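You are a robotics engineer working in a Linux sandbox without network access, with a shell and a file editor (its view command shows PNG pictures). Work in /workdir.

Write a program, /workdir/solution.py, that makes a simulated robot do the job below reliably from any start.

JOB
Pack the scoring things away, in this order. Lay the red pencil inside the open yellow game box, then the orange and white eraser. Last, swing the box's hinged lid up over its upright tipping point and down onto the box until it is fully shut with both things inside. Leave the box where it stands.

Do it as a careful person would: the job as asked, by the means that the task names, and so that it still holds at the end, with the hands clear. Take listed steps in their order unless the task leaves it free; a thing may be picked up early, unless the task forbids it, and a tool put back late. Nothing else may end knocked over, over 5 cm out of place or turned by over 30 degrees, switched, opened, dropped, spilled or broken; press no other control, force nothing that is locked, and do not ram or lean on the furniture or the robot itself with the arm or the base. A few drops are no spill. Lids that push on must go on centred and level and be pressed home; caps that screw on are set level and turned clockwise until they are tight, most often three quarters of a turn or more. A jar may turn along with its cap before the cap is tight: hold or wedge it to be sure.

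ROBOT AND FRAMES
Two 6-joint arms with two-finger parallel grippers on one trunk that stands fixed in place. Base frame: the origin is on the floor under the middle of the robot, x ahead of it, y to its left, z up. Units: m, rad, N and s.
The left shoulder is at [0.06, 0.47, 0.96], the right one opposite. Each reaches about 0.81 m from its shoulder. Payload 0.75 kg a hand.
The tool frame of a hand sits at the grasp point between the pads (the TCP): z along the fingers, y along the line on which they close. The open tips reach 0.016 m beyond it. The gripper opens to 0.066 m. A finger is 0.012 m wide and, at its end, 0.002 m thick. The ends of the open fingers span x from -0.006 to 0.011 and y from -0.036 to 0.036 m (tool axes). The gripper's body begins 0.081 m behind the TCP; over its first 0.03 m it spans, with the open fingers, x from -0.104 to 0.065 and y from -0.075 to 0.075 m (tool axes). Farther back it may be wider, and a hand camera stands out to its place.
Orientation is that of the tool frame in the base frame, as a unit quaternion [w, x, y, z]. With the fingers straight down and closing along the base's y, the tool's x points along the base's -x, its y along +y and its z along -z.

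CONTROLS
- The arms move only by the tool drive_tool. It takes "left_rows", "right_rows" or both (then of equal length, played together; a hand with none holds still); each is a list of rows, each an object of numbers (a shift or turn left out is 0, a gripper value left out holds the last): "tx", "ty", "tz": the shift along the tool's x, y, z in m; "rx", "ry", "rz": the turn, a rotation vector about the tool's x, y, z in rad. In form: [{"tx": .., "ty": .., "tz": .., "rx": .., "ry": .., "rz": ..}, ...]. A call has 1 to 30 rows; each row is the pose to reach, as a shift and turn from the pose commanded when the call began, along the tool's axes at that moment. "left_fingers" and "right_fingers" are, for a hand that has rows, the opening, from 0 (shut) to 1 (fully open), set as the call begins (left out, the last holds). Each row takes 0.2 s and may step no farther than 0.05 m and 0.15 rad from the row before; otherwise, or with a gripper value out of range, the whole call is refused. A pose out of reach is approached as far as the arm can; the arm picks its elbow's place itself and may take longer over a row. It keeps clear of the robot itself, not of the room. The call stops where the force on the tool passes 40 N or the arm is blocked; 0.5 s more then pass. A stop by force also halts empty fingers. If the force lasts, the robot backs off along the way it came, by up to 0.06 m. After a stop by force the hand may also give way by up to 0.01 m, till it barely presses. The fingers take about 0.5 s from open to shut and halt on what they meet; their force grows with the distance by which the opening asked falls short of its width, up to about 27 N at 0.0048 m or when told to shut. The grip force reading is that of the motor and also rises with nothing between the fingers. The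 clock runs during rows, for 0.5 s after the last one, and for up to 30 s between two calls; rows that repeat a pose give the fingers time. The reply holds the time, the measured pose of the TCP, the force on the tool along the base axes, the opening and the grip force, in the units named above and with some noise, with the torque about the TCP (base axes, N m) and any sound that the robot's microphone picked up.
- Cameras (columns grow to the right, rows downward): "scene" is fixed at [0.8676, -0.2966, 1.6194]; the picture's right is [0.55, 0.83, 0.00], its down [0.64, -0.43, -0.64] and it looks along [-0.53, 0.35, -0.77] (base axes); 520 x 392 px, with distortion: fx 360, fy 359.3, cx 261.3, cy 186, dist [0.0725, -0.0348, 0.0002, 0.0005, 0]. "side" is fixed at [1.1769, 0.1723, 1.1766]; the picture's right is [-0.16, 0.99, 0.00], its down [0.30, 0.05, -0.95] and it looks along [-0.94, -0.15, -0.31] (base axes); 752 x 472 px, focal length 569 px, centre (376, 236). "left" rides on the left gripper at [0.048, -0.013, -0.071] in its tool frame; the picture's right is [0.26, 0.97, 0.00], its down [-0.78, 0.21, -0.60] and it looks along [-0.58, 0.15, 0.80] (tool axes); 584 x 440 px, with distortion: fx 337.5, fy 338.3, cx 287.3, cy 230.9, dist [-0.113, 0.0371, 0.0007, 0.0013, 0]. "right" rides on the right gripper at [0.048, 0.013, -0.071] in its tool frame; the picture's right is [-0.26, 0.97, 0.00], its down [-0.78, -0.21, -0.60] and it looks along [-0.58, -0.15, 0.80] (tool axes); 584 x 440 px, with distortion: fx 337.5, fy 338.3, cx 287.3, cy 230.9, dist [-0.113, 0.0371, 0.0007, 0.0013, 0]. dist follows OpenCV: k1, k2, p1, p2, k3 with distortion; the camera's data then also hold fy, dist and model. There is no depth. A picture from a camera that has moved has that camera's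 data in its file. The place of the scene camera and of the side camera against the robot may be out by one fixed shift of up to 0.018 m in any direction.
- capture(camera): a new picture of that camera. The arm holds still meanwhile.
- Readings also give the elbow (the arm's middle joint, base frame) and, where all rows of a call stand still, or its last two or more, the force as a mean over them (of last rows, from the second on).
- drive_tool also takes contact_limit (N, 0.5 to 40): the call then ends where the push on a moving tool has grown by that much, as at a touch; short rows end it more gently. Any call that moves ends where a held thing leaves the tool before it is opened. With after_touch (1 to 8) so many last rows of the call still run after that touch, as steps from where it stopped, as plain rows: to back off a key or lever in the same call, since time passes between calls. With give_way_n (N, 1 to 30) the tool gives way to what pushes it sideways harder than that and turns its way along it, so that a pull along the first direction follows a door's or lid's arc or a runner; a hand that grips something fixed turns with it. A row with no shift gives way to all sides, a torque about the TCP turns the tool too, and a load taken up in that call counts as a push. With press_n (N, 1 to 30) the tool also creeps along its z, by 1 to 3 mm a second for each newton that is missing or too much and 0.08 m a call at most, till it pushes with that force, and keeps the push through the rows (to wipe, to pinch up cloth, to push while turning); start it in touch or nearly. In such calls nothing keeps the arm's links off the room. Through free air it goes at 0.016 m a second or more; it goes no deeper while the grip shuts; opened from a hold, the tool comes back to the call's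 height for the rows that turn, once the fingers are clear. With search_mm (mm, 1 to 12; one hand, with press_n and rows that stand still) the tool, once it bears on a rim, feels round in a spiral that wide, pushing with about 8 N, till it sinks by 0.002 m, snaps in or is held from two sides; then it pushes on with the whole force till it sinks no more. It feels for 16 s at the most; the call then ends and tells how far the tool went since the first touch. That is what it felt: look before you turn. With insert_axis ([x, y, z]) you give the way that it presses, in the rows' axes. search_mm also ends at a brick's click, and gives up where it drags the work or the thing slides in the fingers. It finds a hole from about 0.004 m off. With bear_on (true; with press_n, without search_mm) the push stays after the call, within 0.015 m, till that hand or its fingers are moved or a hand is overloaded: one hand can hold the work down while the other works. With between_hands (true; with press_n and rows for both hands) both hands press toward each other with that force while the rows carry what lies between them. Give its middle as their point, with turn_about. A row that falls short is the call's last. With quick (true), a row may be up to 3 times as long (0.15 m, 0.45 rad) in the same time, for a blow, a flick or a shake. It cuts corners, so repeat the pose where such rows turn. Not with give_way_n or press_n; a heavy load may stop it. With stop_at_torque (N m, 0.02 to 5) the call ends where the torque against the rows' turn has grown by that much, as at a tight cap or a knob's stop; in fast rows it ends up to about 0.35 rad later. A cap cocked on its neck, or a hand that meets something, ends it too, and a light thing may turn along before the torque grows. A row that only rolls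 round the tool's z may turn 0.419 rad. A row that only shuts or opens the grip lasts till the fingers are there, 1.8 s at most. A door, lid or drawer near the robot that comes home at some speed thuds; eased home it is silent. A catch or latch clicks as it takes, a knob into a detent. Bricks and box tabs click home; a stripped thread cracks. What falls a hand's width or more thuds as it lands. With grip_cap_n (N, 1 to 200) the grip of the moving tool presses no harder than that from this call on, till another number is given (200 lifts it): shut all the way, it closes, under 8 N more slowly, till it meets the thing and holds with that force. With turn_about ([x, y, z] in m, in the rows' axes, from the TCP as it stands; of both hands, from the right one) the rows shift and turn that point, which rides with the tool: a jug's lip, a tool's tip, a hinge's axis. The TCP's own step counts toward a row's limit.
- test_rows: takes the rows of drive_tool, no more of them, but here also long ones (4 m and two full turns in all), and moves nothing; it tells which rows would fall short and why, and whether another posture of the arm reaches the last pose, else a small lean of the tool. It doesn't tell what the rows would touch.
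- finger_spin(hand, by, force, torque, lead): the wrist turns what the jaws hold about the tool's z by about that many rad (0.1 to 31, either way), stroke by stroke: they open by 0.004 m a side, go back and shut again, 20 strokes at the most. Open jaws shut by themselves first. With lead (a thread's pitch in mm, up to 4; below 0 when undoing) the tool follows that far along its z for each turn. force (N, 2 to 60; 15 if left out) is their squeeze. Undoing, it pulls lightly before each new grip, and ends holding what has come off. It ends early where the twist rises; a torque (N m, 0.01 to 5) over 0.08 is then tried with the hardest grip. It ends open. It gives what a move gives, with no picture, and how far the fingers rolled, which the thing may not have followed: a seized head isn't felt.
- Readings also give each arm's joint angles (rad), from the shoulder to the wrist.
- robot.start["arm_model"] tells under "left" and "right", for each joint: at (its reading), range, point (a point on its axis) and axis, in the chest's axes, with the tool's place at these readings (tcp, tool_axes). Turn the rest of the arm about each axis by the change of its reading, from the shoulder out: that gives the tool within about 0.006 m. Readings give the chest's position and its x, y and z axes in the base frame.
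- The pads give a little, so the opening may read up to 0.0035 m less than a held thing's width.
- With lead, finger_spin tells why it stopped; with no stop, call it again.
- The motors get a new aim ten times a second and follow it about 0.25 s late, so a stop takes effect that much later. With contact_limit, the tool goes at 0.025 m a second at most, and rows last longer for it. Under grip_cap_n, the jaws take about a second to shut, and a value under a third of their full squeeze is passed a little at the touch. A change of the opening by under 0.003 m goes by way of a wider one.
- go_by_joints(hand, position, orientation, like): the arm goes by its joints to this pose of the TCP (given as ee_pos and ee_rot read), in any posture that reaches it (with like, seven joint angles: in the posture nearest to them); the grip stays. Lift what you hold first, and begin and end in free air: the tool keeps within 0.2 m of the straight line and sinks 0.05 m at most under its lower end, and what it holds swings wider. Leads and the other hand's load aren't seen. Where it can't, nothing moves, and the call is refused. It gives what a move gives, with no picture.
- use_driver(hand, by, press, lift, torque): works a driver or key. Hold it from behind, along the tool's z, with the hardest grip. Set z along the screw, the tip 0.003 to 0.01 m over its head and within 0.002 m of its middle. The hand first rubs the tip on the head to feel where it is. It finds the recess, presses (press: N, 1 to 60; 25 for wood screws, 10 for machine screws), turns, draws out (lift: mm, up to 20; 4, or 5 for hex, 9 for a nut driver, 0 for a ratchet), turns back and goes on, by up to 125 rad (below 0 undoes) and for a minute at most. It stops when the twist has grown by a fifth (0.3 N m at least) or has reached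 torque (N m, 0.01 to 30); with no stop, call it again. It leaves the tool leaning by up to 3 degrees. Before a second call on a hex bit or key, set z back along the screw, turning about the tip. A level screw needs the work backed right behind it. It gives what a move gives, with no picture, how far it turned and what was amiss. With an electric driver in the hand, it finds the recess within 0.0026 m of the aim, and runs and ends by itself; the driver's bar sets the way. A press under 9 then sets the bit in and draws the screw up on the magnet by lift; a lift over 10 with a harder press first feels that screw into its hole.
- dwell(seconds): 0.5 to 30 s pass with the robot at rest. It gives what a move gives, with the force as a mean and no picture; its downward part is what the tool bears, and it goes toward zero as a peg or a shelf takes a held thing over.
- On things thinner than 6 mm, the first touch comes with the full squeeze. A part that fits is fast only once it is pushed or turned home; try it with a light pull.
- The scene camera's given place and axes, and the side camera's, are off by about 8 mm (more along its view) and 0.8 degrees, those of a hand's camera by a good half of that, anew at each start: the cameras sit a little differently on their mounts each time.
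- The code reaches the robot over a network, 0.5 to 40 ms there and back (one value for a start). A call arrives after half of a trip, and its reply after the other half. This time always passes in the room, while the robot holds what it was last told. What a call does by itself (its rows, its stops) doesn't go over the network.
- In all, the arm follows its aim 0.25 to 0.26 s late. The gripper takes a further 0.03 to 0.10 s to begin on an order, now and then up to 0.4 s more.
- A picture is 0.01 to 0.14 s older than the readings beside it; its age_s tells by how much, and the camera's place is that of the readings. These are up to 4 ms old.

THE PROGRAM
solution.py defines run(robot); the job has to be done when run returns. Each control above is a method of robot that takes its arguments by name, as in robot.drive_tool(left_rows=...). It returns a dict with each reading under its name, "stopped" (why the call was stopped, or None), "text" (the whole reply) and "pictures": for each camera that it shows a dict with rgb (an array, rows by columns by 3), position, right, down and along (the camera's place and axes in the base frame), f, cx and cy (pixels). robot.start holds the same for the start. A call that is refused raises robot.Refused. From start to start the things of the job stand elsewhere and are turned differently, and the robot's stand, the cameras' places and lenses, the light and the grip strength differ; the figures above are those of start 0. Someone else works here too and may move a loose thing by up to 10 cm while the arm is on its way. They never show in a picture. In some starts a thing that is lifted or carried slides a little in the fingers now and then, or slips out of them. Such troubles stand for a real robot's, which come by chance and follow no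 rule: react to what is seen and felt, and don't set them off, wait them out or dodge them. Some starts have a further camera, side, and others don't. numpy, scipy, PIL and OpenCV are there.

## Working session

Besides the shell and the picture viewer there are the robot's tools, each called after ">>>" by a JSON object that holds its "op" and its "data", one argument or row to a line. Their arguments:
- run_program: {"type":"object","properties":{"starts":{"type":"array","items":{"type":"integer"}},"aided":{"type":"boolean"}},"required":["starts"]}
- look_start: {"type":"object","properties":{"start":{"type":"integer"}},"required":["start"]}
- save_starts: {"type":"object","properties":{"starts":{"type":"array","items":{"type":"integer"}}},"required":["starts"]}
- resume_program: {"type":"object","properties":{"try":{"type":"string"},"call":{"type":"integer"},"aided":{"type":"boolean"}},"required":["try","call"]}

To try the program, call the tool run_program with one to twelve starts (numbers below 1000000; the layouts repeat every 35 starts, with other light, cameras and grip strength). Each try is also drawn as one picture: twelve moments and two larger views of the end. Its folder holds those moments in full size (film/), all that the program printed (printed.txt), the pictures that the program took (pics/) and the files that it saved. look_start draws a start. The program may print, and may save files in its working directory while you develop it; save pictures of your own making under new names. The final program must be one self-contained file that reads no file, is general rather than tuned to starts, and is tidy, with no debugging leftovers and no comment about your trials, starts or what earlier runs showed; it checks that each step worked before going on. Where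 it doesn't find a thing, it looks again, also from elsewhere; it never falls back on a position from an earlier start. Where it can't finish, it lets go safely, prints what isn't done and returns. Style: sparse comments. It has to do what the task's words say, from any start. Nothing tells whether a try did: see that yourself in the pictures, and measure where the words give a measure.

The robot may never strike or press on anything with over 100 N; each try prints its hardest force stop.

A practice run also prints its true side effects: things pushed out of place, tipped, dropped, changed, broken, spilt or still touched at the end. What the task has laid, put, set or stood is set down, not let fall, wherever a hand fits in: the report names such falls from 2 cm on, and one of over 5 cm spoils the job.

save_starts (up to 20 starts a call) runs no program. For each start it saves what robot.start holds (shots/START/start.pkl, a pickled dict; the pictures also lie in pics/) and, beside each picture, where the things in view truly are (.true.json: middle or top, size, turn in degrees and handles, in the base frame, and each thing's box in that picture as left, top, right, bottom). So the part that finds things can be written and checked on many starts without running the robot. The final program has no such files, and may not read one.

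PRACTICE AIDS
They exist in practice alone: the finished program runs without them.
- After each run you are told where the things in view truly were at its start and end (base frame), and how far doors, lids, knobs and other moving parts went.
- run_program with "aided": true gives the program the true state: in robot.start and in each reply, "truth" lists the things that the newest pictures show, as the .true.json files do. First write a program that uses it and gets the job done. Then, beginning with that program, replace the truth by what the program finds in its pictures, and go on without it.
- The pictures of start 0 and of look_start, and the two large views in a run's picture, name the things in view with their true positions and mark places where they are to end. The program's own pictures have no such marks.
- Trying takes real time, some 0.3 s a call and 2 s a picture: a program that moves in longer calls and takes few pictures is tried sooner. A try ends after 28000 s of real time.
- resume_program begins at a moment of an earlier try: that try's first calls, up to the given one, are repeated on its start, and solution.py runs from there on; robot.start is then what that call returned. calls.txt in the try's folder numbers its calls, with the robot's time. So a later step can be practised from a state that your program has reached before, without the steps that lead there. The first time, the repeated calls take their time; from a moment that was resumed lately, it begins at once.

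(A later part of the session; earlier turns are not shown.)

```bash
cd /workdir; cat src/a_kin.py src/b_cam.py src/c_model.py
```

```text
from collections import namedtuple

import cv2
import numpy as np
from scipy.sparse.csgraph import dijkstra
from scipy.spatial.transform import Rotation

UP = np.array([0.0, 0.0, 1.0])
UPPER, FORE, HAND_LEN, CRANK = 0.3058, 0.3, 0.1998, 0.196
TOOL_AT_ZERO = np.array([[0.0, 0, 1], [0, 1, 0], [-1, 0, 0]])


def unit(v):
    v = np.asarray(v, float)
    return v / np.maximum(np.linalg.norm(v, axis=-1, keepdims=True), 1e-12)


def wrap(a):
    return (a + np.pi) % (2 * np.pi) - np.pi


def ramp(x, a, b):
    return np.clip((x - a) / (b - a), 0, 1)


def rot(vec):
    return Rotation.from_rotvec(np.reshape(vec, (-1, 3))).as_matrix().reshape(np.shape(vec) + (3,))


def rotvec(R):
    return Rotation.from_matrix(R).as_rotvec()


def axis_rot(axis, a):
    a = np.asarray(a, float)
    i, j = (axis + 1) % 3, (axis + 2) % 3
    R = np.zeros(a.shape + (3, 3))
    R[..., axis, axis] = 1
    R[..., i, i] = R[..., j, j] = np.cos(a)
    R[..., j, i] = np.sin(a)
    R[..., i, j] = -np.sin(a)
    return R


def pose(R, p):
    R, p = np.asarray(R, float), np.asarray(p, float)
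    T = np.zeros(np.broadcast_shapes(R.shape[:-2], p.shape[:-1]) + (4, 4))
    T[..., :3, :3], T[..., :3, 3], T[..., 3, 3] = R, p, 1
    return T


def inv(T):
    Rt = np.swapaxes(T[..., :3, :3], -1, -2)
    return pose(Rt, -(Rt @ T[..., :3, 3:])[..., 0])


def apply(T, pts):
    return np.asarray(pts, float) @ np.swapaxes(T[..., :3, :3], -1, -2) + (
        T[..., None, :3, 3] if T.ndim > 2 else T[:3, 3])


def shifted(T, d):
    return pose(T[..., :3, :3], T[..., :3, 3] + d)


def nudged(T, twist):
    return T @ pose(rot(twist[..., :3]), twist[..., 3:6])


def twist_of(T):
    return np.r_[rotvec(T[:3, :3]), T[:3, 3]]


def aimed(z, y, p):
    """Pose at p with this z axis and its y axis as near as can be to y."""
    z = unit(z)
    x = unit(np.cross(y, z))
    return pose(np.stack([x, np.cross(z, x), np.broadcast_to(z, x.shape)], -1), p)


def flat(x, y, yaw, z):
    return pose(axis_rot(2, yaw), np.stack(np.broadcast_arrays(x, y, z), -1))


def combinations(*values):
    return [g.ravel() for g in np.meshgrid(*values, indexing="ij")]


def between(A, B, s):
    turn = rotvec(A[:3, :3].T @ B[:3, :3])
    s = np.asarray(s, float)[..., None]
    return pose(A[:3, :3] @ rot(s * turn), A[:3, 3] + s * (B[:3, 3] - A[:3, 3]))


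def gap(A, B):
    return np.linalg.norm(A[:3, 3] - B[:3, 3]), np.linalg.norm(rotvec(A[:3, :3].T @ B[:3, :3]))


class Chain:
    """Kinematics of one arm. Joints: waist, shoulder, elbow, roll, pitch, roll."""

    REAL = [0, 1, 3, 4, 5, 6]

    def __init__(self, start, side):
        model = start["arm_model"][side]
        self.shoulder = np.add(start["chest position"], model["point"][1])
        mirror = np.sign(model["axis"][0][2])
        self.sign = np.array([mirror, 1, 1, mirror, 1, mirror])
        self.low, self.high = np.array(model["range"])[self.REAL].T
        # A straight elbow or wrist is singular.
        self.low[2], self.low[4] = CRANK + 0.2, 0.15

    def from_reading(self, angles):
        return np.array(angles)[self.REAL] * self.sign

    def links(self, q):
        """Tool pose, elbow and wrist."""
        yaw = axis_rot(2, q[..., 0])
        elbow = self.shoulder + UPPER * (yaw @ axis_rot(1, q[..., 1] + CRANK))[..., 2]
        fore = yaw @ axis_rot(1, q[..., 1] + q[..., 2] - np.pi / 2)
        wrist = elbow + FORE * fore[..., 0]
        R = fore @ axis_rot(0, q[..., 3]) @ axis_rot(1, q[..., 4]) @ axis_rot(0, q[..., 5]) @ TOOL_AT_ZERO
        return pose(R, wrist + HAND_LEN * R[..., 2]), elbow, wrist

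    def fk(self, q):
        return self.links(q)[0]

    def axes(self, q):
        """Direction of each joint's axis and a point on it."""
        T, elbow, wrist = self.links(q)
        yaw = axis_rot(2, q[0])
        fore = yaw @ axis_rot(1, q[1] + q[2] - np.pi / 2) @ axis_rot(0, q[3])
        return (np.array([UP, yaw[:, 1], yaw[:, 1], fore[:, 0], fore[:, 1], T[:3, 2]]),
                np.array([self.shoulder, self.shoulder, elbow, wrist, wrist, wrist]))

    def gravity(self, q):
        along, at = self.axes(q)
        weights = [(7.8, 0.3 * at[1] + 0.7 * at[2], 2), (7.4, 0.4 * at[2] + 0.6 * at[3], 3),
                   (7.8, apply(self.fk(q), [-0.012, 0, -0.11]), 6)]
        return sum(w * (np.cross(p - at, -UP) * along).sum(1) * (np.arange(6) < n) for w, p, n in weights)

    def ik(self, T):
        """Elbow-up joints for a pose, and how far they stay within reach and range (below 0: not)."""
        w = T[..., :3, 3] - HAND_LEN * T[..., :3, 2] - self.shoulder
        r, d = np.hypot(w[..., 0], w[..., 1]), np.linalg.norm(w, axis=-1)
        bend = np.arccos(np.clip((d * d - UPPER ** 2 - FORE ** 2) / (2 * UPPER * FORE), -1, 1))
        q0 = np.arctan2(w[..., 1], w[..., 0])
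        q1 = np.arctan2(r, w[..., 2]) - np.arctan2(FORE * np.sin(bend), UPPER + FORE * np.cos(bend)) - CRANK
        q2 = bend + CRANK
        fore = axis_rot(2, q0) @ axis_rot(1, q1 + q2 - np.pi / 2)
        M = np.swapaxes(fore, -1, -2) @ T[..., :3, :3] @ TOOL_AT_ZERO.T
        q = np.stack([q0, q1, q2, np.arctan2(M[..., 1, 0], -M[..., 2, 0]), np.arccos(np.clip(M[..., 0, 0], -1, 1)),
                      np.arctan2(M[..., 0, 1], M[..., 0, 2])], -1)
        return q, np.minimum(q - self.low, self.high - q).min(-1)


class View:
    """A picture with its lens, its camera's pose and the pixels that the arms cover."""

    def __init__(self, name, pic, joints=None):
        self.name, self.joints, self.rgb = name, joints, pic["rgb"]
        self.h, self.w = self.rgb.shape[:2]
        self.f = np.array([pic["f"], pic.get("fy", pic["f"])])
        self.c = np.array([pic["cx"], pic["cy"]])
        self.dist = np.array(pic.get("dist", np.zeros(5)), float)
        axes = np.stack([pic["right"], pic["down"], pic["along"]], 1)
        self.T = self.given = pose(Rotation.from_matrix(axes).as_matrix(), pic["position"])
        self.log = blur(np.log(self.rgb.astype(np.float32) + 20), 0.7)
        self.covered = np.zeros((self.h, self.w), np.float32)

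    def project(self, pts, T=None):
        """Pixels of points, and whether each lies in the picture."""
        T = self.T if T is None else T
        p = (pts - T[..., None, :3, 3]) @ T[..., :3, :3]
        z = np.maximum(p[..., 2], 1e-3)
        x, y = p[..., 0] / z, p[..., 1] / z
        r2 = np.minimum(x * x + y * y, 2.0)
        k1, k2, p1, p2, k3 = self.dist
        k = 1 + r2 * (k1 + r2 * (k2 + r2 * k3))
        u = (x * k + 2 * p1 * x * y + p2 * (r2 + 2 * x * x)) * self.f[0] + self.c[0]
        v = (y * k + 2 * p2 * x * y + p1 * (r2 + 2 * y * y)) * self.f[1] + self.c[1]
        inside = (r2 < 2.0) & (p[..., 2] > 0.01) & (u > 1) & (u < self.w - 2) & (v > 1) & (v < self.h - 2)
        return np.clip(np.stack([u, v], -1), -1e4, 1e4), inside

    def sees(self, pts, T=None):
        px, inside = self.project(pts, T)
        return px, inside & (lookup(self.covered, px) < 0.5)

    def cover_balls(self, centres, radii):
        depth = (centres - self.T[:3, 3]) @ self.T[:3, 2]
        for px, z, r in zip(self.project(centres)[0], depth, radii):
            if z > 2 * r:
                cv2.circle(self.covered, tuple(int(a) for a in px), int(self.f[0] * r / z) + 2, 1.0, -1)

    def cover_fingers(self, mount, balls):
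        near = np.zeros((self.h, self.w), np.uint8)
        for finger in (balls[balls[:, 1] > 0], balls[balls[:, 1] < 0]):
            pts = np.concatenate([finger[:, :3] + finger[:, 3:] * d for d in np.r_[np.eye(3), -np.eye(3)]])
            p = apply(inv(mount), pts)
            px = p[:, :2] / np.maximum(p[:, 2:], 0.004) * self.f * 0.95 + self.c
            cv2.fillConvexPoly(near, cv2.convexHull(px.astype(np.int32)), 1)
        dark = np.ptp(self.log, axis=-1) < 0.3
        dark &= self.log.mean(-1) < np.percentile(self.log.mean(-1)[near > 0], 70) + 0.25
        self.covered[grown(near, 4) | grown(grown(near, 30) & dark, 4)] = 1


def lookup(img, px):
    """Bilinear samples of an image at any array of pixel places."""
    rows = np.asarray(px, np.float32).reshape(-1, 2)
    n = len(rows)
    rows = np.concatenate([rows, np.zeros((1024 - n % 1024, 2), np.float32)]).reshape(-1, 1024, 2)
    out = cv2.remap(img, rows, None, cv2.INTER_LINEAR, borderMode=cv2.BORDER_REPLICATE)
    return out.reshape((-1,) + img.shape[2:])[:n].reshape(px.shape[:-1] + img.shape[2:])


def blur(img, sigma):
    return cv2.GaussianBlur(img, (0, 0), sigma)


def grown(mask, px):
    return cv2.dilate(mask.astype(np.uint8), cv2.getStructuringElement(cv2.MORPH_ELLIPSE, (2 * px + 1,) * 2)) > 0


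# The box's frame lies on the table under the middle of the hinge, x toward the front wall.
TABLE = 0.74
BOX_L, BOX_W, BOX_H, WALL, FLOOR = 0.28, 0.2, 0.035, 0.0025, 0.004
HINGE_Z, LID_L, FLAP, FLAP_AT = 0.037, 0.2855, 0.0145, 0.2805
WIDE_OPEN, LEANING, PROPPED = np.radians([150, 125, 100])
MAX_GAP, TIP_Z, PAD_X = 0.066, 0.016, 0.0022
GLASS_R, GLASS_FOOT, GLASS_H = 0.04, 0.029, 0.093
SIDES = {"left": 1, "right": -1}


def lid_frame(angle):
    """Lid in the box's frame: x from the hinge to the free edge, z out of its printed face."""
    return pose(axis_rot(1, -np.asarray(angle)), [0, 0, HINGE_Z])


def finger_balls(opening):
    balls = []
    for s in (1, -1):
        for t in (0.015, 0.1, 0.21, 0.34, 0.48, 0.64, 0.82, 1.0):
            r = 0.0012 + 0.009 * t
            balls += [[PAD_X + k * (0.004 + 0.023 * t - r), s * (opening / 2 + 0.007 * t + r), TIP_Z - 0.068 * t, r]
                      for k in (1, -1)]
    return np.array(balls)


def body_balls(side, opening):
    s = -SIDES[side]
    balls = [[x, k * (opening / 2 + 0.016), -0.068, 0.012] for x in (-0.008, 0.01) for k in (1, -1)]
    balls += [[x, y, -0.088, 0.016] for x in (-0.011, 0.009) for y in np.linspace(-0.064, 0.064, 7)]
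    balls += [[-0.08, y, -0.114, 0.029] for y in (-0.007, 0.007)]
    balls += [[0, 0, -0.118, 0.032], [-0.045, 0, -0.125, 0.02], [0.053, s * 0.014, -0.081, 0.014],
              [0.033, s * 0.007, -0.088, 0.008], [0, 0, -0.155, 0.042], [0, 0, -HAND_LEN, 0.042]]
    return np.array(balls)


def limb_balls(chain, elbow, wrist):
    fore = wrist[..., None, :] + np.linspace(0.14, 1, 7)[:, None] * (elbow - wrist)[..., None, :]
    upper = elbow[..., None, :] + np.array([0.2, 0.4, 0.6])[:, None] * (chain.shoulder - elbow)[..., None, :]
    return np.concatenate([fore, upper], -2), np.full(10, 0.04)


def slab(T, low, high):
    low, high = np.array(low, float), np.array(high, float)
    return T @ pose(np.eye(3), (low + high) / 2), (high - low) / 2


def slab_distance(pts, solid):
    T, half = solid
    x, y, z = np.moveaxis(np.abs((pts - T[:3, 3]) @ T[:3, :3]) - half, -1, 0)
    return corner_distance(corner_distance(x, y), z)


def corner_distance(side, over):
    return np.sqrt(np.maximum(side, 0) ** 2 + np.maximum(over, 0) ** 2) + np.minimum(np.maximum(side, over), 0)


def post_distance(pts, centre, radius, top):
    return corner_distance(np.hypot(pts[..., 0] - centre[0], pts[..., 1] - centre[1]) - radius, pts[..., 2] - top)


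def wall_distance(pts, B):
    return corner_distance(np.abs(inside_by(pts, B) - WALL / 2) - WALL / 2, pts[..., 2] - TABLE - BOX_H)


def wall_slabs(B):
    w = BOX_W / 2
    return [slab(B, [0, -w, 0], [WALL, w, BOX_H]), slab(B, [BOX_L - WALL, -w, 0], [BOX_L, w, BOX_H]),
            slab(B, [0, -w, 0], [BOX_L, WALL - w, BOX_H]), slab(B, [0, w - WALL, 0], [BOX_L, w, BOX_H])]


def lid_slabs(B, angle):
    T, w = B @ lid_frame(angle), BOX_W / 2
    return [slab(T, [0, -w, -0.001], [LID_L, w, 0.001]),
            slab(T, [FLAP_AT - 0.001, 0.004 - w, -FLAP], [FLAP_AT + 0.001, w - 0.004, 0])]


def inside_by(pts, B):
    """How far points lie inside the tray's outline (below 0: outside)."""
    d = np.abs((pts - B[:3, 3]) @ B[:3, :2] - [BOX_L / 2, 0]) - [BOX_L / 2, BOX_W / 2]
    return -corner_distance(d[..., 0], d[..., 1])


STAND = slab(np.eye(4), [-0.3, -0.62, 0.78], [0.17, 0.62, 0.833])
```

```bash
cd /workdir; cat src/d_edges.py src/e_world.py src/f_things.py
```

```text
Fit = namedtuple("Fit", "score match count change spread")


def blocked(eye, pts, solids):
    """Whether the line of sight to each point passes through one of the solids."""
    out = np.zeros(np.broadcast_shapes(np.shape(eye), pts.shape)[:-1], bool)
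    for T, half in solids:
        o = (eye - T[:3, 3]) @ T[:3, :3]
        d = (pts - T[:3, 3]) @ T[:3, :3] - o
        d = np.where(np.abs(d) < 1e-9, 1e-9, d)
        a, b = (-half - o) / d, (half - o) / d
        enter, leave = np.minimum(a, b).max(-1), np.maximum(a, b).min(-1)
        out |= (enter < leave) & (enter < 1) & (leave > 0)
    return out


def along_segments(segments, count):
    a, b = np.array(segments, float).transpose(1, 0, 2)
    s = (np.arange(count) + 0.5) / count
    return (a[:, None] + s[:, None] * (b - a)[:, None]).reshape(-1, 3), np.repeat(unit(b - a), count, 0)


def ring(x0, x1, w, z):
    c = [[x0, -w, z], [x1, -w, z], [x1, w, z], [x0, w, z]]
    return [(c[i], c[(i + 1) % 4]) for i in range(4)]


def box_outline(angle, count):
    """Points and directions on the edges of the tray and the lid, in the box's frame."""
    w, L = BOX_W / 2, lid_frame(angle)
    tray = ring(0, BOX_L, w, BOX_H) + ring(0, BOX_L, w, 0) + ring(WALL, BOX_L - WALL, w - WALL, FLOOR + 0.0007)
    lid = ring(0, LID_L, w + 0.0005, -0.0005)[:3] + [([FLAP_AT, 0.01 - w, -FLAP], [FLAP_AT, w - 0.01, -FLAP])]
    return along_segments(tray + [apply(L, edge) for edge in lid], count)


def unhidden(eye, pts, angle):
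    lid = slab(lid_frame(angle), [0.003, 0.002 - BOX_W / 2, 0], [FLAP_AT, BOX_W / 2 - 0.002, 0.0002])
    walls = [(T, half - 0.0003) for T, half in wall_slabs(np.eye(4))]
    return ~blocked(eye, pts + 0.003 * unit(eye - pts), walls + [lid])


def edge_field(view, weight=1.0):
    """Directions of a picture's edges, as doubled angles of near unit length."""
    gx, gy = cv2.Sobel(view.log, -1, 1, 0, scale=0.125), cv2.Sobel(view.log, -1, 0, 1, scale=0.125)
    xx, yy, xy = (gx * gx).sum(-1), (gy * gy).sum(-1), (gx * gy).sum(-1)
    scale = weight * (1 - view.covered) / (xx + yy + 0.04 ** 2)
    return (np.stack([xx - yy, 2 * xy], -1) * scale[..., None]).astype(np.float32)


def near_yellow(view):
    r, g, b = np.moveaxis(blur(view.rgb.astype(np.float32), 1.0), -1, 0) + 4
    yellow = ramp(1 - b / g, 0.15, 0.35) * ramp(g / r, 0.5, 0.6) * ramp(g / r, 1.15, 1.05) * ramp(r, 25, 45)
    return cv2.dilate(yellow, np.ones((5, 5)))


def edge_normals(view, pts, along, T):
    t = unit(view.project(pts + 0.002 * along, T)[0] - view.project(pts, T)[0])
    return np.stack([-t[..., 1], t[..., 0]], -1)


def field_score(view, field, pts, normals, T):
    px, inside = view.project(pts, T)
    f, nx, ny = lookup(field, px), normals[..., 0], normals[..., 1]
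    return ((f[..., 0] * (nx * nx - ny * ny) + f[..., 1] * 2 * nx * ny) * inside).sum(-1)


def nearest_edges(img, px, n, spread, faint=0.02):
    """For each point, the offset along its normal to the likeliest image edge, and its weight."""
    reach = int(np.ceil(2.5 * spread)) + 2
    s = np.arange(-reach, reach + 1)
    t = np.stack([n[:, 1], -n[:, 0]], -1)
    grid = px[:, None, None] + s[:, None, None] * n[:, None, None] + np.arange(-3, 4, 1.5)[:, None] * t[:, None, None]
    profile = lookup(img, grid).mean(2)
    m = np.linalg.norm(profile[:, 2:] - profile[:, :-2], axis=-1) / 2
    a, b, c = m[:, :-2], m[:, 1:-1], m[:, 2:]
    at = s[2:-2] + np.clip((a - c) / np.minimum(2 * (a + c - 2 * b), -1e-9), -0.5, 0.5)
    strength = np.where((b >= a) & (b > c), b * b / (b * b + faint ** 2), 0)
    like = strength * (0.6 + 0.4 * b / (b + 4 * faint)) * np.exp(-0.5 * (at / spread) ** 2)
    k = like.argmax(1)
    i = np.arange(len(k))
    return at[i, k], like[i, k]


def refine_outline(view, camera, angle, prior, y):
    """Fits y, a twist of the camera (in the box's frame) and a turn of the lid, to the picture's edges."""
    stiffness = np.linalg.inv(prior)
    for spread in (7, 5, 4, 3, 2.5, 2, 1.5, 1.3, 1.3):
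        T = nudged(camera, y)
        pts, along = box_outline(angle + y[6], 32)
        px, ok = view.sees(pts, T)
        ok &= unhidden(T[:3, 3], pts, angle + y[6])
        if ok.sum() < 12:
            return None
        pts, px, n = pts[ok], px[ok], edge_normals(view, pts[ok], along[ok], T)
        offset, weight = nearest_edges(view.log, px, n, spread)
        moved = list(view.project(pts, nudged(camera, y[:6] + 1e-5 * np.eye(6)))[0])
        moved.append(view.project(box_outline(angle + y[6] + 1e-5, 32)[0][ok], T)[0])
        J = ((np.array(moved) - px) * n).sum(-1).T / 1e-5
        pull = J.T * weight / (1.5 * spread) ** 2
        y = y + np.linalg.solve(pull @ J + stiffness, pull @ offset - stiffness @ y)
    score = weight.sum() - 0.3 * len(weight) - 0.5 * y @ stiffness @ y
    return Fit(score, weight.mean(), len(weight), y, np.linalg.inv(0.5 * pull @ J + stiffness))


def fit_outline(view, camera, angle, prior, rng, tries=4):
    field = blur(edge_field(view, near_yellow(view)), 3)
    guesses = np.r_[np.zeros((1, 7)), rng.normal(size=(2400, 7)) @ np.linalg.cholesky(prior).T * 1.2]
    guesses[:, 6] = np.round(guesses[:, 6] / 0.03) * 0.03
    scores = -0.05 * (guesses @ np.linalg.inv(prior) * guesses).sum(1)
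    for turn in np.unique(guesses[:, 6]):
        pts, along = box_outline(angle + turn, 10)
        ok = unhidden(camera[:3, 3], pts, angle + turn)
        pick = guesses[:, 6] == turn
        normals = edge_normals(view, pts[ok], along[ok], camera)
        scores[pick] += field_score(view, field, pts[ok], normals, nudged(camera, guesses[pick]))
    marks = apply(inv(nudged(camera, guesses)), box_outline(angle, 1)[0])
    marks = unit(marks) * view.f[0]
    fits = []
    for _ in range(tries):
        i = scores.argmax()
        fits.append(refine_outline(view, camera, angle, prior, guesses[i]))
        scores[np.linalg.norm(marks - marks[i], axis=-1).mean(1) < 6] = -np.inf
    return max(filter(None, fits), default=None, key=lambda fit: fit.score)


def box_candidates(views, angle, count):
    """Likeliest places (x, y, heading) of the box on the whole table, best first."""
    x, y = combinations(np.arange(0.26, 0.76, 0.016), np.arange(-0.4, 0.4, 0.016))
    headings = np.arange(0, 2 * np.pi, np.pi / 36)
    pts, along = box_outline(angle, 6)
    places = np.array([[x - BOX_L / 2 * np.cos(a), y - BOX_L / 2 * np.sin(a), 0 * x + a] for a in headings])
    places = places.transpose(0, 2, 1)
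    scores = np.zeros(places.shape[:2])
    for view in views:
        field = blur(edge_field(view, near_yellow(view)), 2.5)
        for i, place in enumerate(places):
            T = inv(flat(*place.T, TABLE)) @ view.T
            ok = unhidden(T[:, :3, 3].mean(0), pts, angle)
            scores[i] += field_score(view, field, pts[ok], edge_normals(view, pts[ok], along[ok], T), T)
    places, scores, found = places.reshape(-1, 3), scores.ravel(), []
    for _ in range(count):
        found.append(places[scores.argmax()])
        d = places - found[-1]
        scores[(np.hypot(d[:, 0], d[:, 1]) < 0.03) & (np.abs(wrap(d[:, 2])) < 0.2)] = -np.inf
    return found


class World:
    """Kalman estimate of the box, its lid, and the errors of the cameras and the arms' joints."""

    SLOTS = {"box": np.arange(4), "scene": np.arange(4, 10), "side": np.arange(10, 16),
             "left": np.arange(16, 28), "right": np.arange(28, 40)}

    def __init__(self, chains):
        self.chains, self.rng = chains, np.random.default_rng(0)
        self.glasses, self.laid = [], {}
        self.x = np.zeros(40)
        self.x[3] = WIDE_OPEN
        fixed = [0.01] * 3 + [0.011] * 3
        arm = [0.02, 0.015, 0.015, 0.05, 0.035, 0.035] + [0.006] * 3 + [0.004] * 3
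        self.P = np.diag(np.square([0.015, 0.015, 0.06, 0.04] + 2 * fixed + 2 * arm))
        for side, chain in chains.items():
            # Over the table, the fingertips lie within some millimetres of their reading.
            q = chain.ik(aimed(-UP, [0, 1, 0], [0.45, 0.2 * SIDES[side], TABLE + 0.05]))[0]
            self.correct(self.tip_slope(side, q), np.zeros(3), 0.005)

    @property
    def box(self):
        return flat(*self.x[:3], TABLE)

    @property
    def lid(self):
        return self.x[3]

    def solids(self):
        return wall_slabs(self.box) + lid_slabs(self.box, self.lid)

    def offsets(self, side):
        return self.x[self.SLOTS[side][:6]]

    def tip_slope(self, side, q):
        along, at = self.chains[side].axes(q)
        J = np.zeros((3, 40))
        J[:, self.SLOTS[side][:6]] = np.cross(along, apply(self.chains[side].fk(q), [0, 0, TIP_Z]) - at).T
        return J

    def correct(self, J, error, sigma):
        gain = self.P @ J.T @ np.linalg.inv(J @ self.P @ J.T + sigma ** 2 * np.eye(len(J)))
        self.x, self.P = self.x + gain @ error, self.P - gain @ J @ self.P

    def loosen(self, shift=0.0, turn=0.0, lid=0.0):
        self.P[:4, :4] += np.diag(np.square([shift, shift, turn, lid]))

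    def set_box(self, slots, values, sigmas):
        self.x[slots] = values
        self.P[slots, :] = self.P[:, slots] = 0
        self.P[slots, slots] = np.square(sigmas)

    def camera(self, view, x):
        error = x[self.SLOTS[view.name]]
        if view.name not in SIDES:
            return nudged(view.given, error)
        fk = self.chains[view.name].fk
        return nudged(fk(view.joints + error[:6]) @ inv(fk(view.joints)) @ view.given, error[6:])

    def observe(self, view, tries=4):
        """Takes in what a picture shows of the box and sets the picture's pose. Returns the fit if it is good."""
        def in_box(x):
            return inv(flat(*x[:3], TABLE)) @ self.camera(view, x)

        camera, J = in_box(self.x), np.zeros((7, 40))
        for i in np.r_[0:3, self.SLOTS[view.name]]:
            J[:6, i] = twist_of(inv(camera) @ in_box(self.x + 1e-5 * np.eye(40)[i])) / 1e-5
        J[6, 3] = 1
        noise = [0.009] * 3 + [0.002] * 3 if view.name in SIDES else [0.0015] * 3 + [0.001] * 3
        prior = J @ self.P @ J.T + np.diag(np.square(noise + [0.006]))
        fit = fit_outline(view, camera, self.lid, prior, self.rng, tries)
        good = fit is not None and fit.match > (0.52 if view.name in SIDES else 0.6) and fit.score > 10
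        if good:
            gain = self.P @ J.T @ np.linalg.inv(prior)
            self.x, self.P = self.x + gain @ fit.change, self.P - gain @ (prior - fit.spread) @ gain.T
        view.T = self.camera(view, self.x)
        return fit if good else None

    def try_out(self, views, slots, guesses, sigmas):
        """Keeps the guess at the box's state that fits the pictures best. Returns whether any fits."""
        x, P = self.x, self.P
        best = 40, x, P
        for guess in guesses:
            self.x, self.P = x.copy(), P.copy()
            self.set_box(slots, guess, sigmas)
            score = sum(fit.score for fit in (self.observe(view, 2) for view in views) if fit)
            if score > best[0]:
                best = score, self.x, self.P
        _, self.x, self.P = best
        for view in views:
            view.T = self.camera(view, self.x)
        return self.x is not x

    def find_box(self, views):
        for view in views:
            view.T = self.camera(view, self.x)
        return self.try_out(views, [0, 1, 2], box_candidates(views, self.lid, 6), [0.012, 0.012, 0.05])

    def find_lid(self, views):
        return self.try_out(views, [3], np.r_[self.lid, np.linspace(0, WIDE_OPEN, 14)], 0.07)


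# size is the whole thing, with room for its uneven ends; paint is its red or orange part.
Kind = namedtuple("Kind", "name size paint orange openings held")
PENCIL = Kind("pencil", (0.184, 0.008, 0.008), (0.158, 0.0075, 0.007), False, (0.036, 0.024), (0.0025, 0.016))
ERASER = Kind("eraser", (0.078, 0.022, 0.012), (0.04, 0.022, 0.012), True, (0.05, 0.038), (0.008, 0.046))
Sighting = namedtuple("Sighting", "pose score seen")


def ground(world, xy):
    return TABLE + FLOOR * (inside_by(np.r_[xy[:2], 0], world.box) > 0)


def sight(world, view, pts, T):
    """How well a camera at T shows each point, from 0 to 1."""
    eye = T[..., None, :3, 3]
    distance = np.linalg.norm(eye - pts, axis=-1)
    px, seen = view.sees(pts, T)
    seen &= ~blocked(eye, pts, [(S, half + 0.004) for S, half in world.solids()] + [STAND])
    border = np.minimum(px, [view.w, view.h] - px).min(-1)
    return seen * ramp(border, -20, 40) * ramp((eye - pts)[..., 2] / distance, 0.1, 0.75) * ramp(distance, 1.3, 0.35)


def level_grid(centre, half, step):
    x, y = (np.arange(-round(h / step), round(h / step) + 1) * step for h in half)
    return np.stack(np.broadcast_arrays(x[:, None], y, 0), -1) + centre


def background(img, radius):
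    return cv2.medianBlur(np.clip(img * 80 + 100, 0, 255).astype(np.uint8), 2 * radius + 1) / np.float32(80) - 1.25


def mean_over(img, shape):
    return cv2.filter2D(img, -1, (shape / max(shape.sum(), 1)).astype(np.float32), borderType=cv2.BORDER_CONSTANT)


def match_paint(world, view, kind, centre, half, step, yaws, count=1):
    """Slides the thing's outline over a top view of the red or orange in a picture."""
    eye, centre = view.T[:3, 3], np.r_[centre[:2], ground(world, centre)]
    distance, pts = np.linalg.norm(eye - centre), level_grid(centre, half, step)
    px, seen = view.sees(pts)
    seen &= ~blocked(eye, pts, wall_slabs(world.box) + [(T, h + 0.002) for T, h in lid_slabs(world.box, world.lid)])
    r, g, b = np.moveaxis(lookup(view.log, px), -1, 0)
    excess = r - g - background(np.where(seen, r - g, 0.1), int(0.045 / step))
    full = 0.26 if kind.orange else 0.26 - 0.1 * min(distance, 1)
    red = ramp(excess, 0.06, full)
    if kind.orange:
        paint = red * ramp((g - b) / np.maximum(r - g, 0.2), 0.3, 0.55)
    else:
        # Glare on the lacquer thins its red.
        glare = ramp(g - 4 - background(g - 4, int(0.03 / step)), -0.5, 0) * ramp(g - b, 0.3, 0.15)
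        paint = ramp(excess * (1 + glare), 0.06, full)
        paint *= ramp((g - b - background(g - b, int(0.03 / step))) / np.maximum(excess, 0.15), 0.9, 0.5)
        paint = np.maximum(paint, 0.3 * ramp(np.exp(b) - 20, 190, 230))
    # Printed things have other colours close by; so has the hand's own shadow.
    printed = grown(seen & ((r - g < -0.2) | (g - b < -0.25)), round(0.008 / step)) * (distance > 0.2)
    inner = (seen * (paint - 0.3) / 0.7).astype(np.float32)
    outer = (seen * np.maximum(2.5 * red, 1.5 * printed)).astype(np.float32)
    length, width, height = kind.paint
    patch = level_grid(centre, [length / 2 + 0.05] * 2, step)
    blurred = round((0.002 + distance * 0.006) / step)
    shapes = [blocked(eye, patch, [slab(flat(*centre[:2], yaw, centre[2]), [-length / 2, -width / 2, -1e-4],
                                        [length / 2, width / 2, height])]) for yaw in yaws]
    scores = np.array([mean_over(inner, s) - mean_over(outer, grown(s, blurred + round(0.024 / step)) & ~grown(s, blurred))
                       for s in shapes])
    scores -= 0.05 * np.linalg.norm(pts - centre, axis=-1)
    found = []
    for _ in range(count):
        k, i, j = np.unravel_index(scores.argmax(), scores.shape)
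        found.append(Sighting(flat(*pts[i, j, :2], yaws[k], centre[2]), scores[k, i, j],
                              mean_over(seen.astype(np.float32), shapes[k])[i, j]))
        scores[:, np.linalg.norm(pts - pts[i, j], axis=-1) < 0.6 * kind.size[0]] = -1
    return found


def sightings(world, view, kind, centre=(0.52, 0.0), half=(0.34, 0.64)):
    """Where a picture shows the thing, best first."""
    found = []
    for rough in match_paint(world, view, kind, centre, half, 0.003, np.arange(0, np.pi, np.pi / 30), 2):
        if rough.score > 0.1:
            yaw = np.arctan2(rough.pose[1, 0], rough.pose[0, 0])
            turns = np.arange(0, np.pi, np.pi / 45) if kind.orange else np.linspace(-0.16, 0.16, 13)
            found += match_paint(world, view, kind, rough.pose[:3, 3], [kind.paint[0] / 2 + 0.05] * 2, 0.0015, yaw + turns)
    return sorted((s for s in found if s.score > 0.2), key=lambda s: -s.score)


def merged(leads):
    """Sightings of the same place taken together, best first."""
    kept = []
    for s in sorted(leads, key=lambda s: -s.score):
        if all(gap(s.pose, other.pose)[0] > 0.05 for other in kept):
            kept.append(s._replace(score=sum(other.score for other in leads if gap(s.pose, other.pose)[0] <= 0.05)))
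    return sorted((s for s in kept if s.score > 0.3), key=lambda s: -s.score)


def glass_scores(world, view, places):
    """How well the rim and the foot of a tumbler at each place match the picture, and whether it would show."""
    a = np.linspace(0, 2 * np.pi, 24, endpoint=False)
    out = np.c_[np.cos(a), np.sin(a), 0 * a]
    pts = places[..., None, :] + np.r_[GLASS_R * out + GLASS_H * UP, GLASS_FOOT * out]
    normals = edge_normals(view, pts, np.tile(np.cross(UP, out), (2, 1)), view.T)
    scores = field_score(view, blur(edge_field(view), 1.0), pts, normals, view.T) / 48
    middle = places + GLASS_H / 2 * UP
    shown = view.sees(pts)[1].mean(-1) * ~blocked(view.T[:3, 3], middle, world.solids())
    return scores * (shown > 0), shown
```

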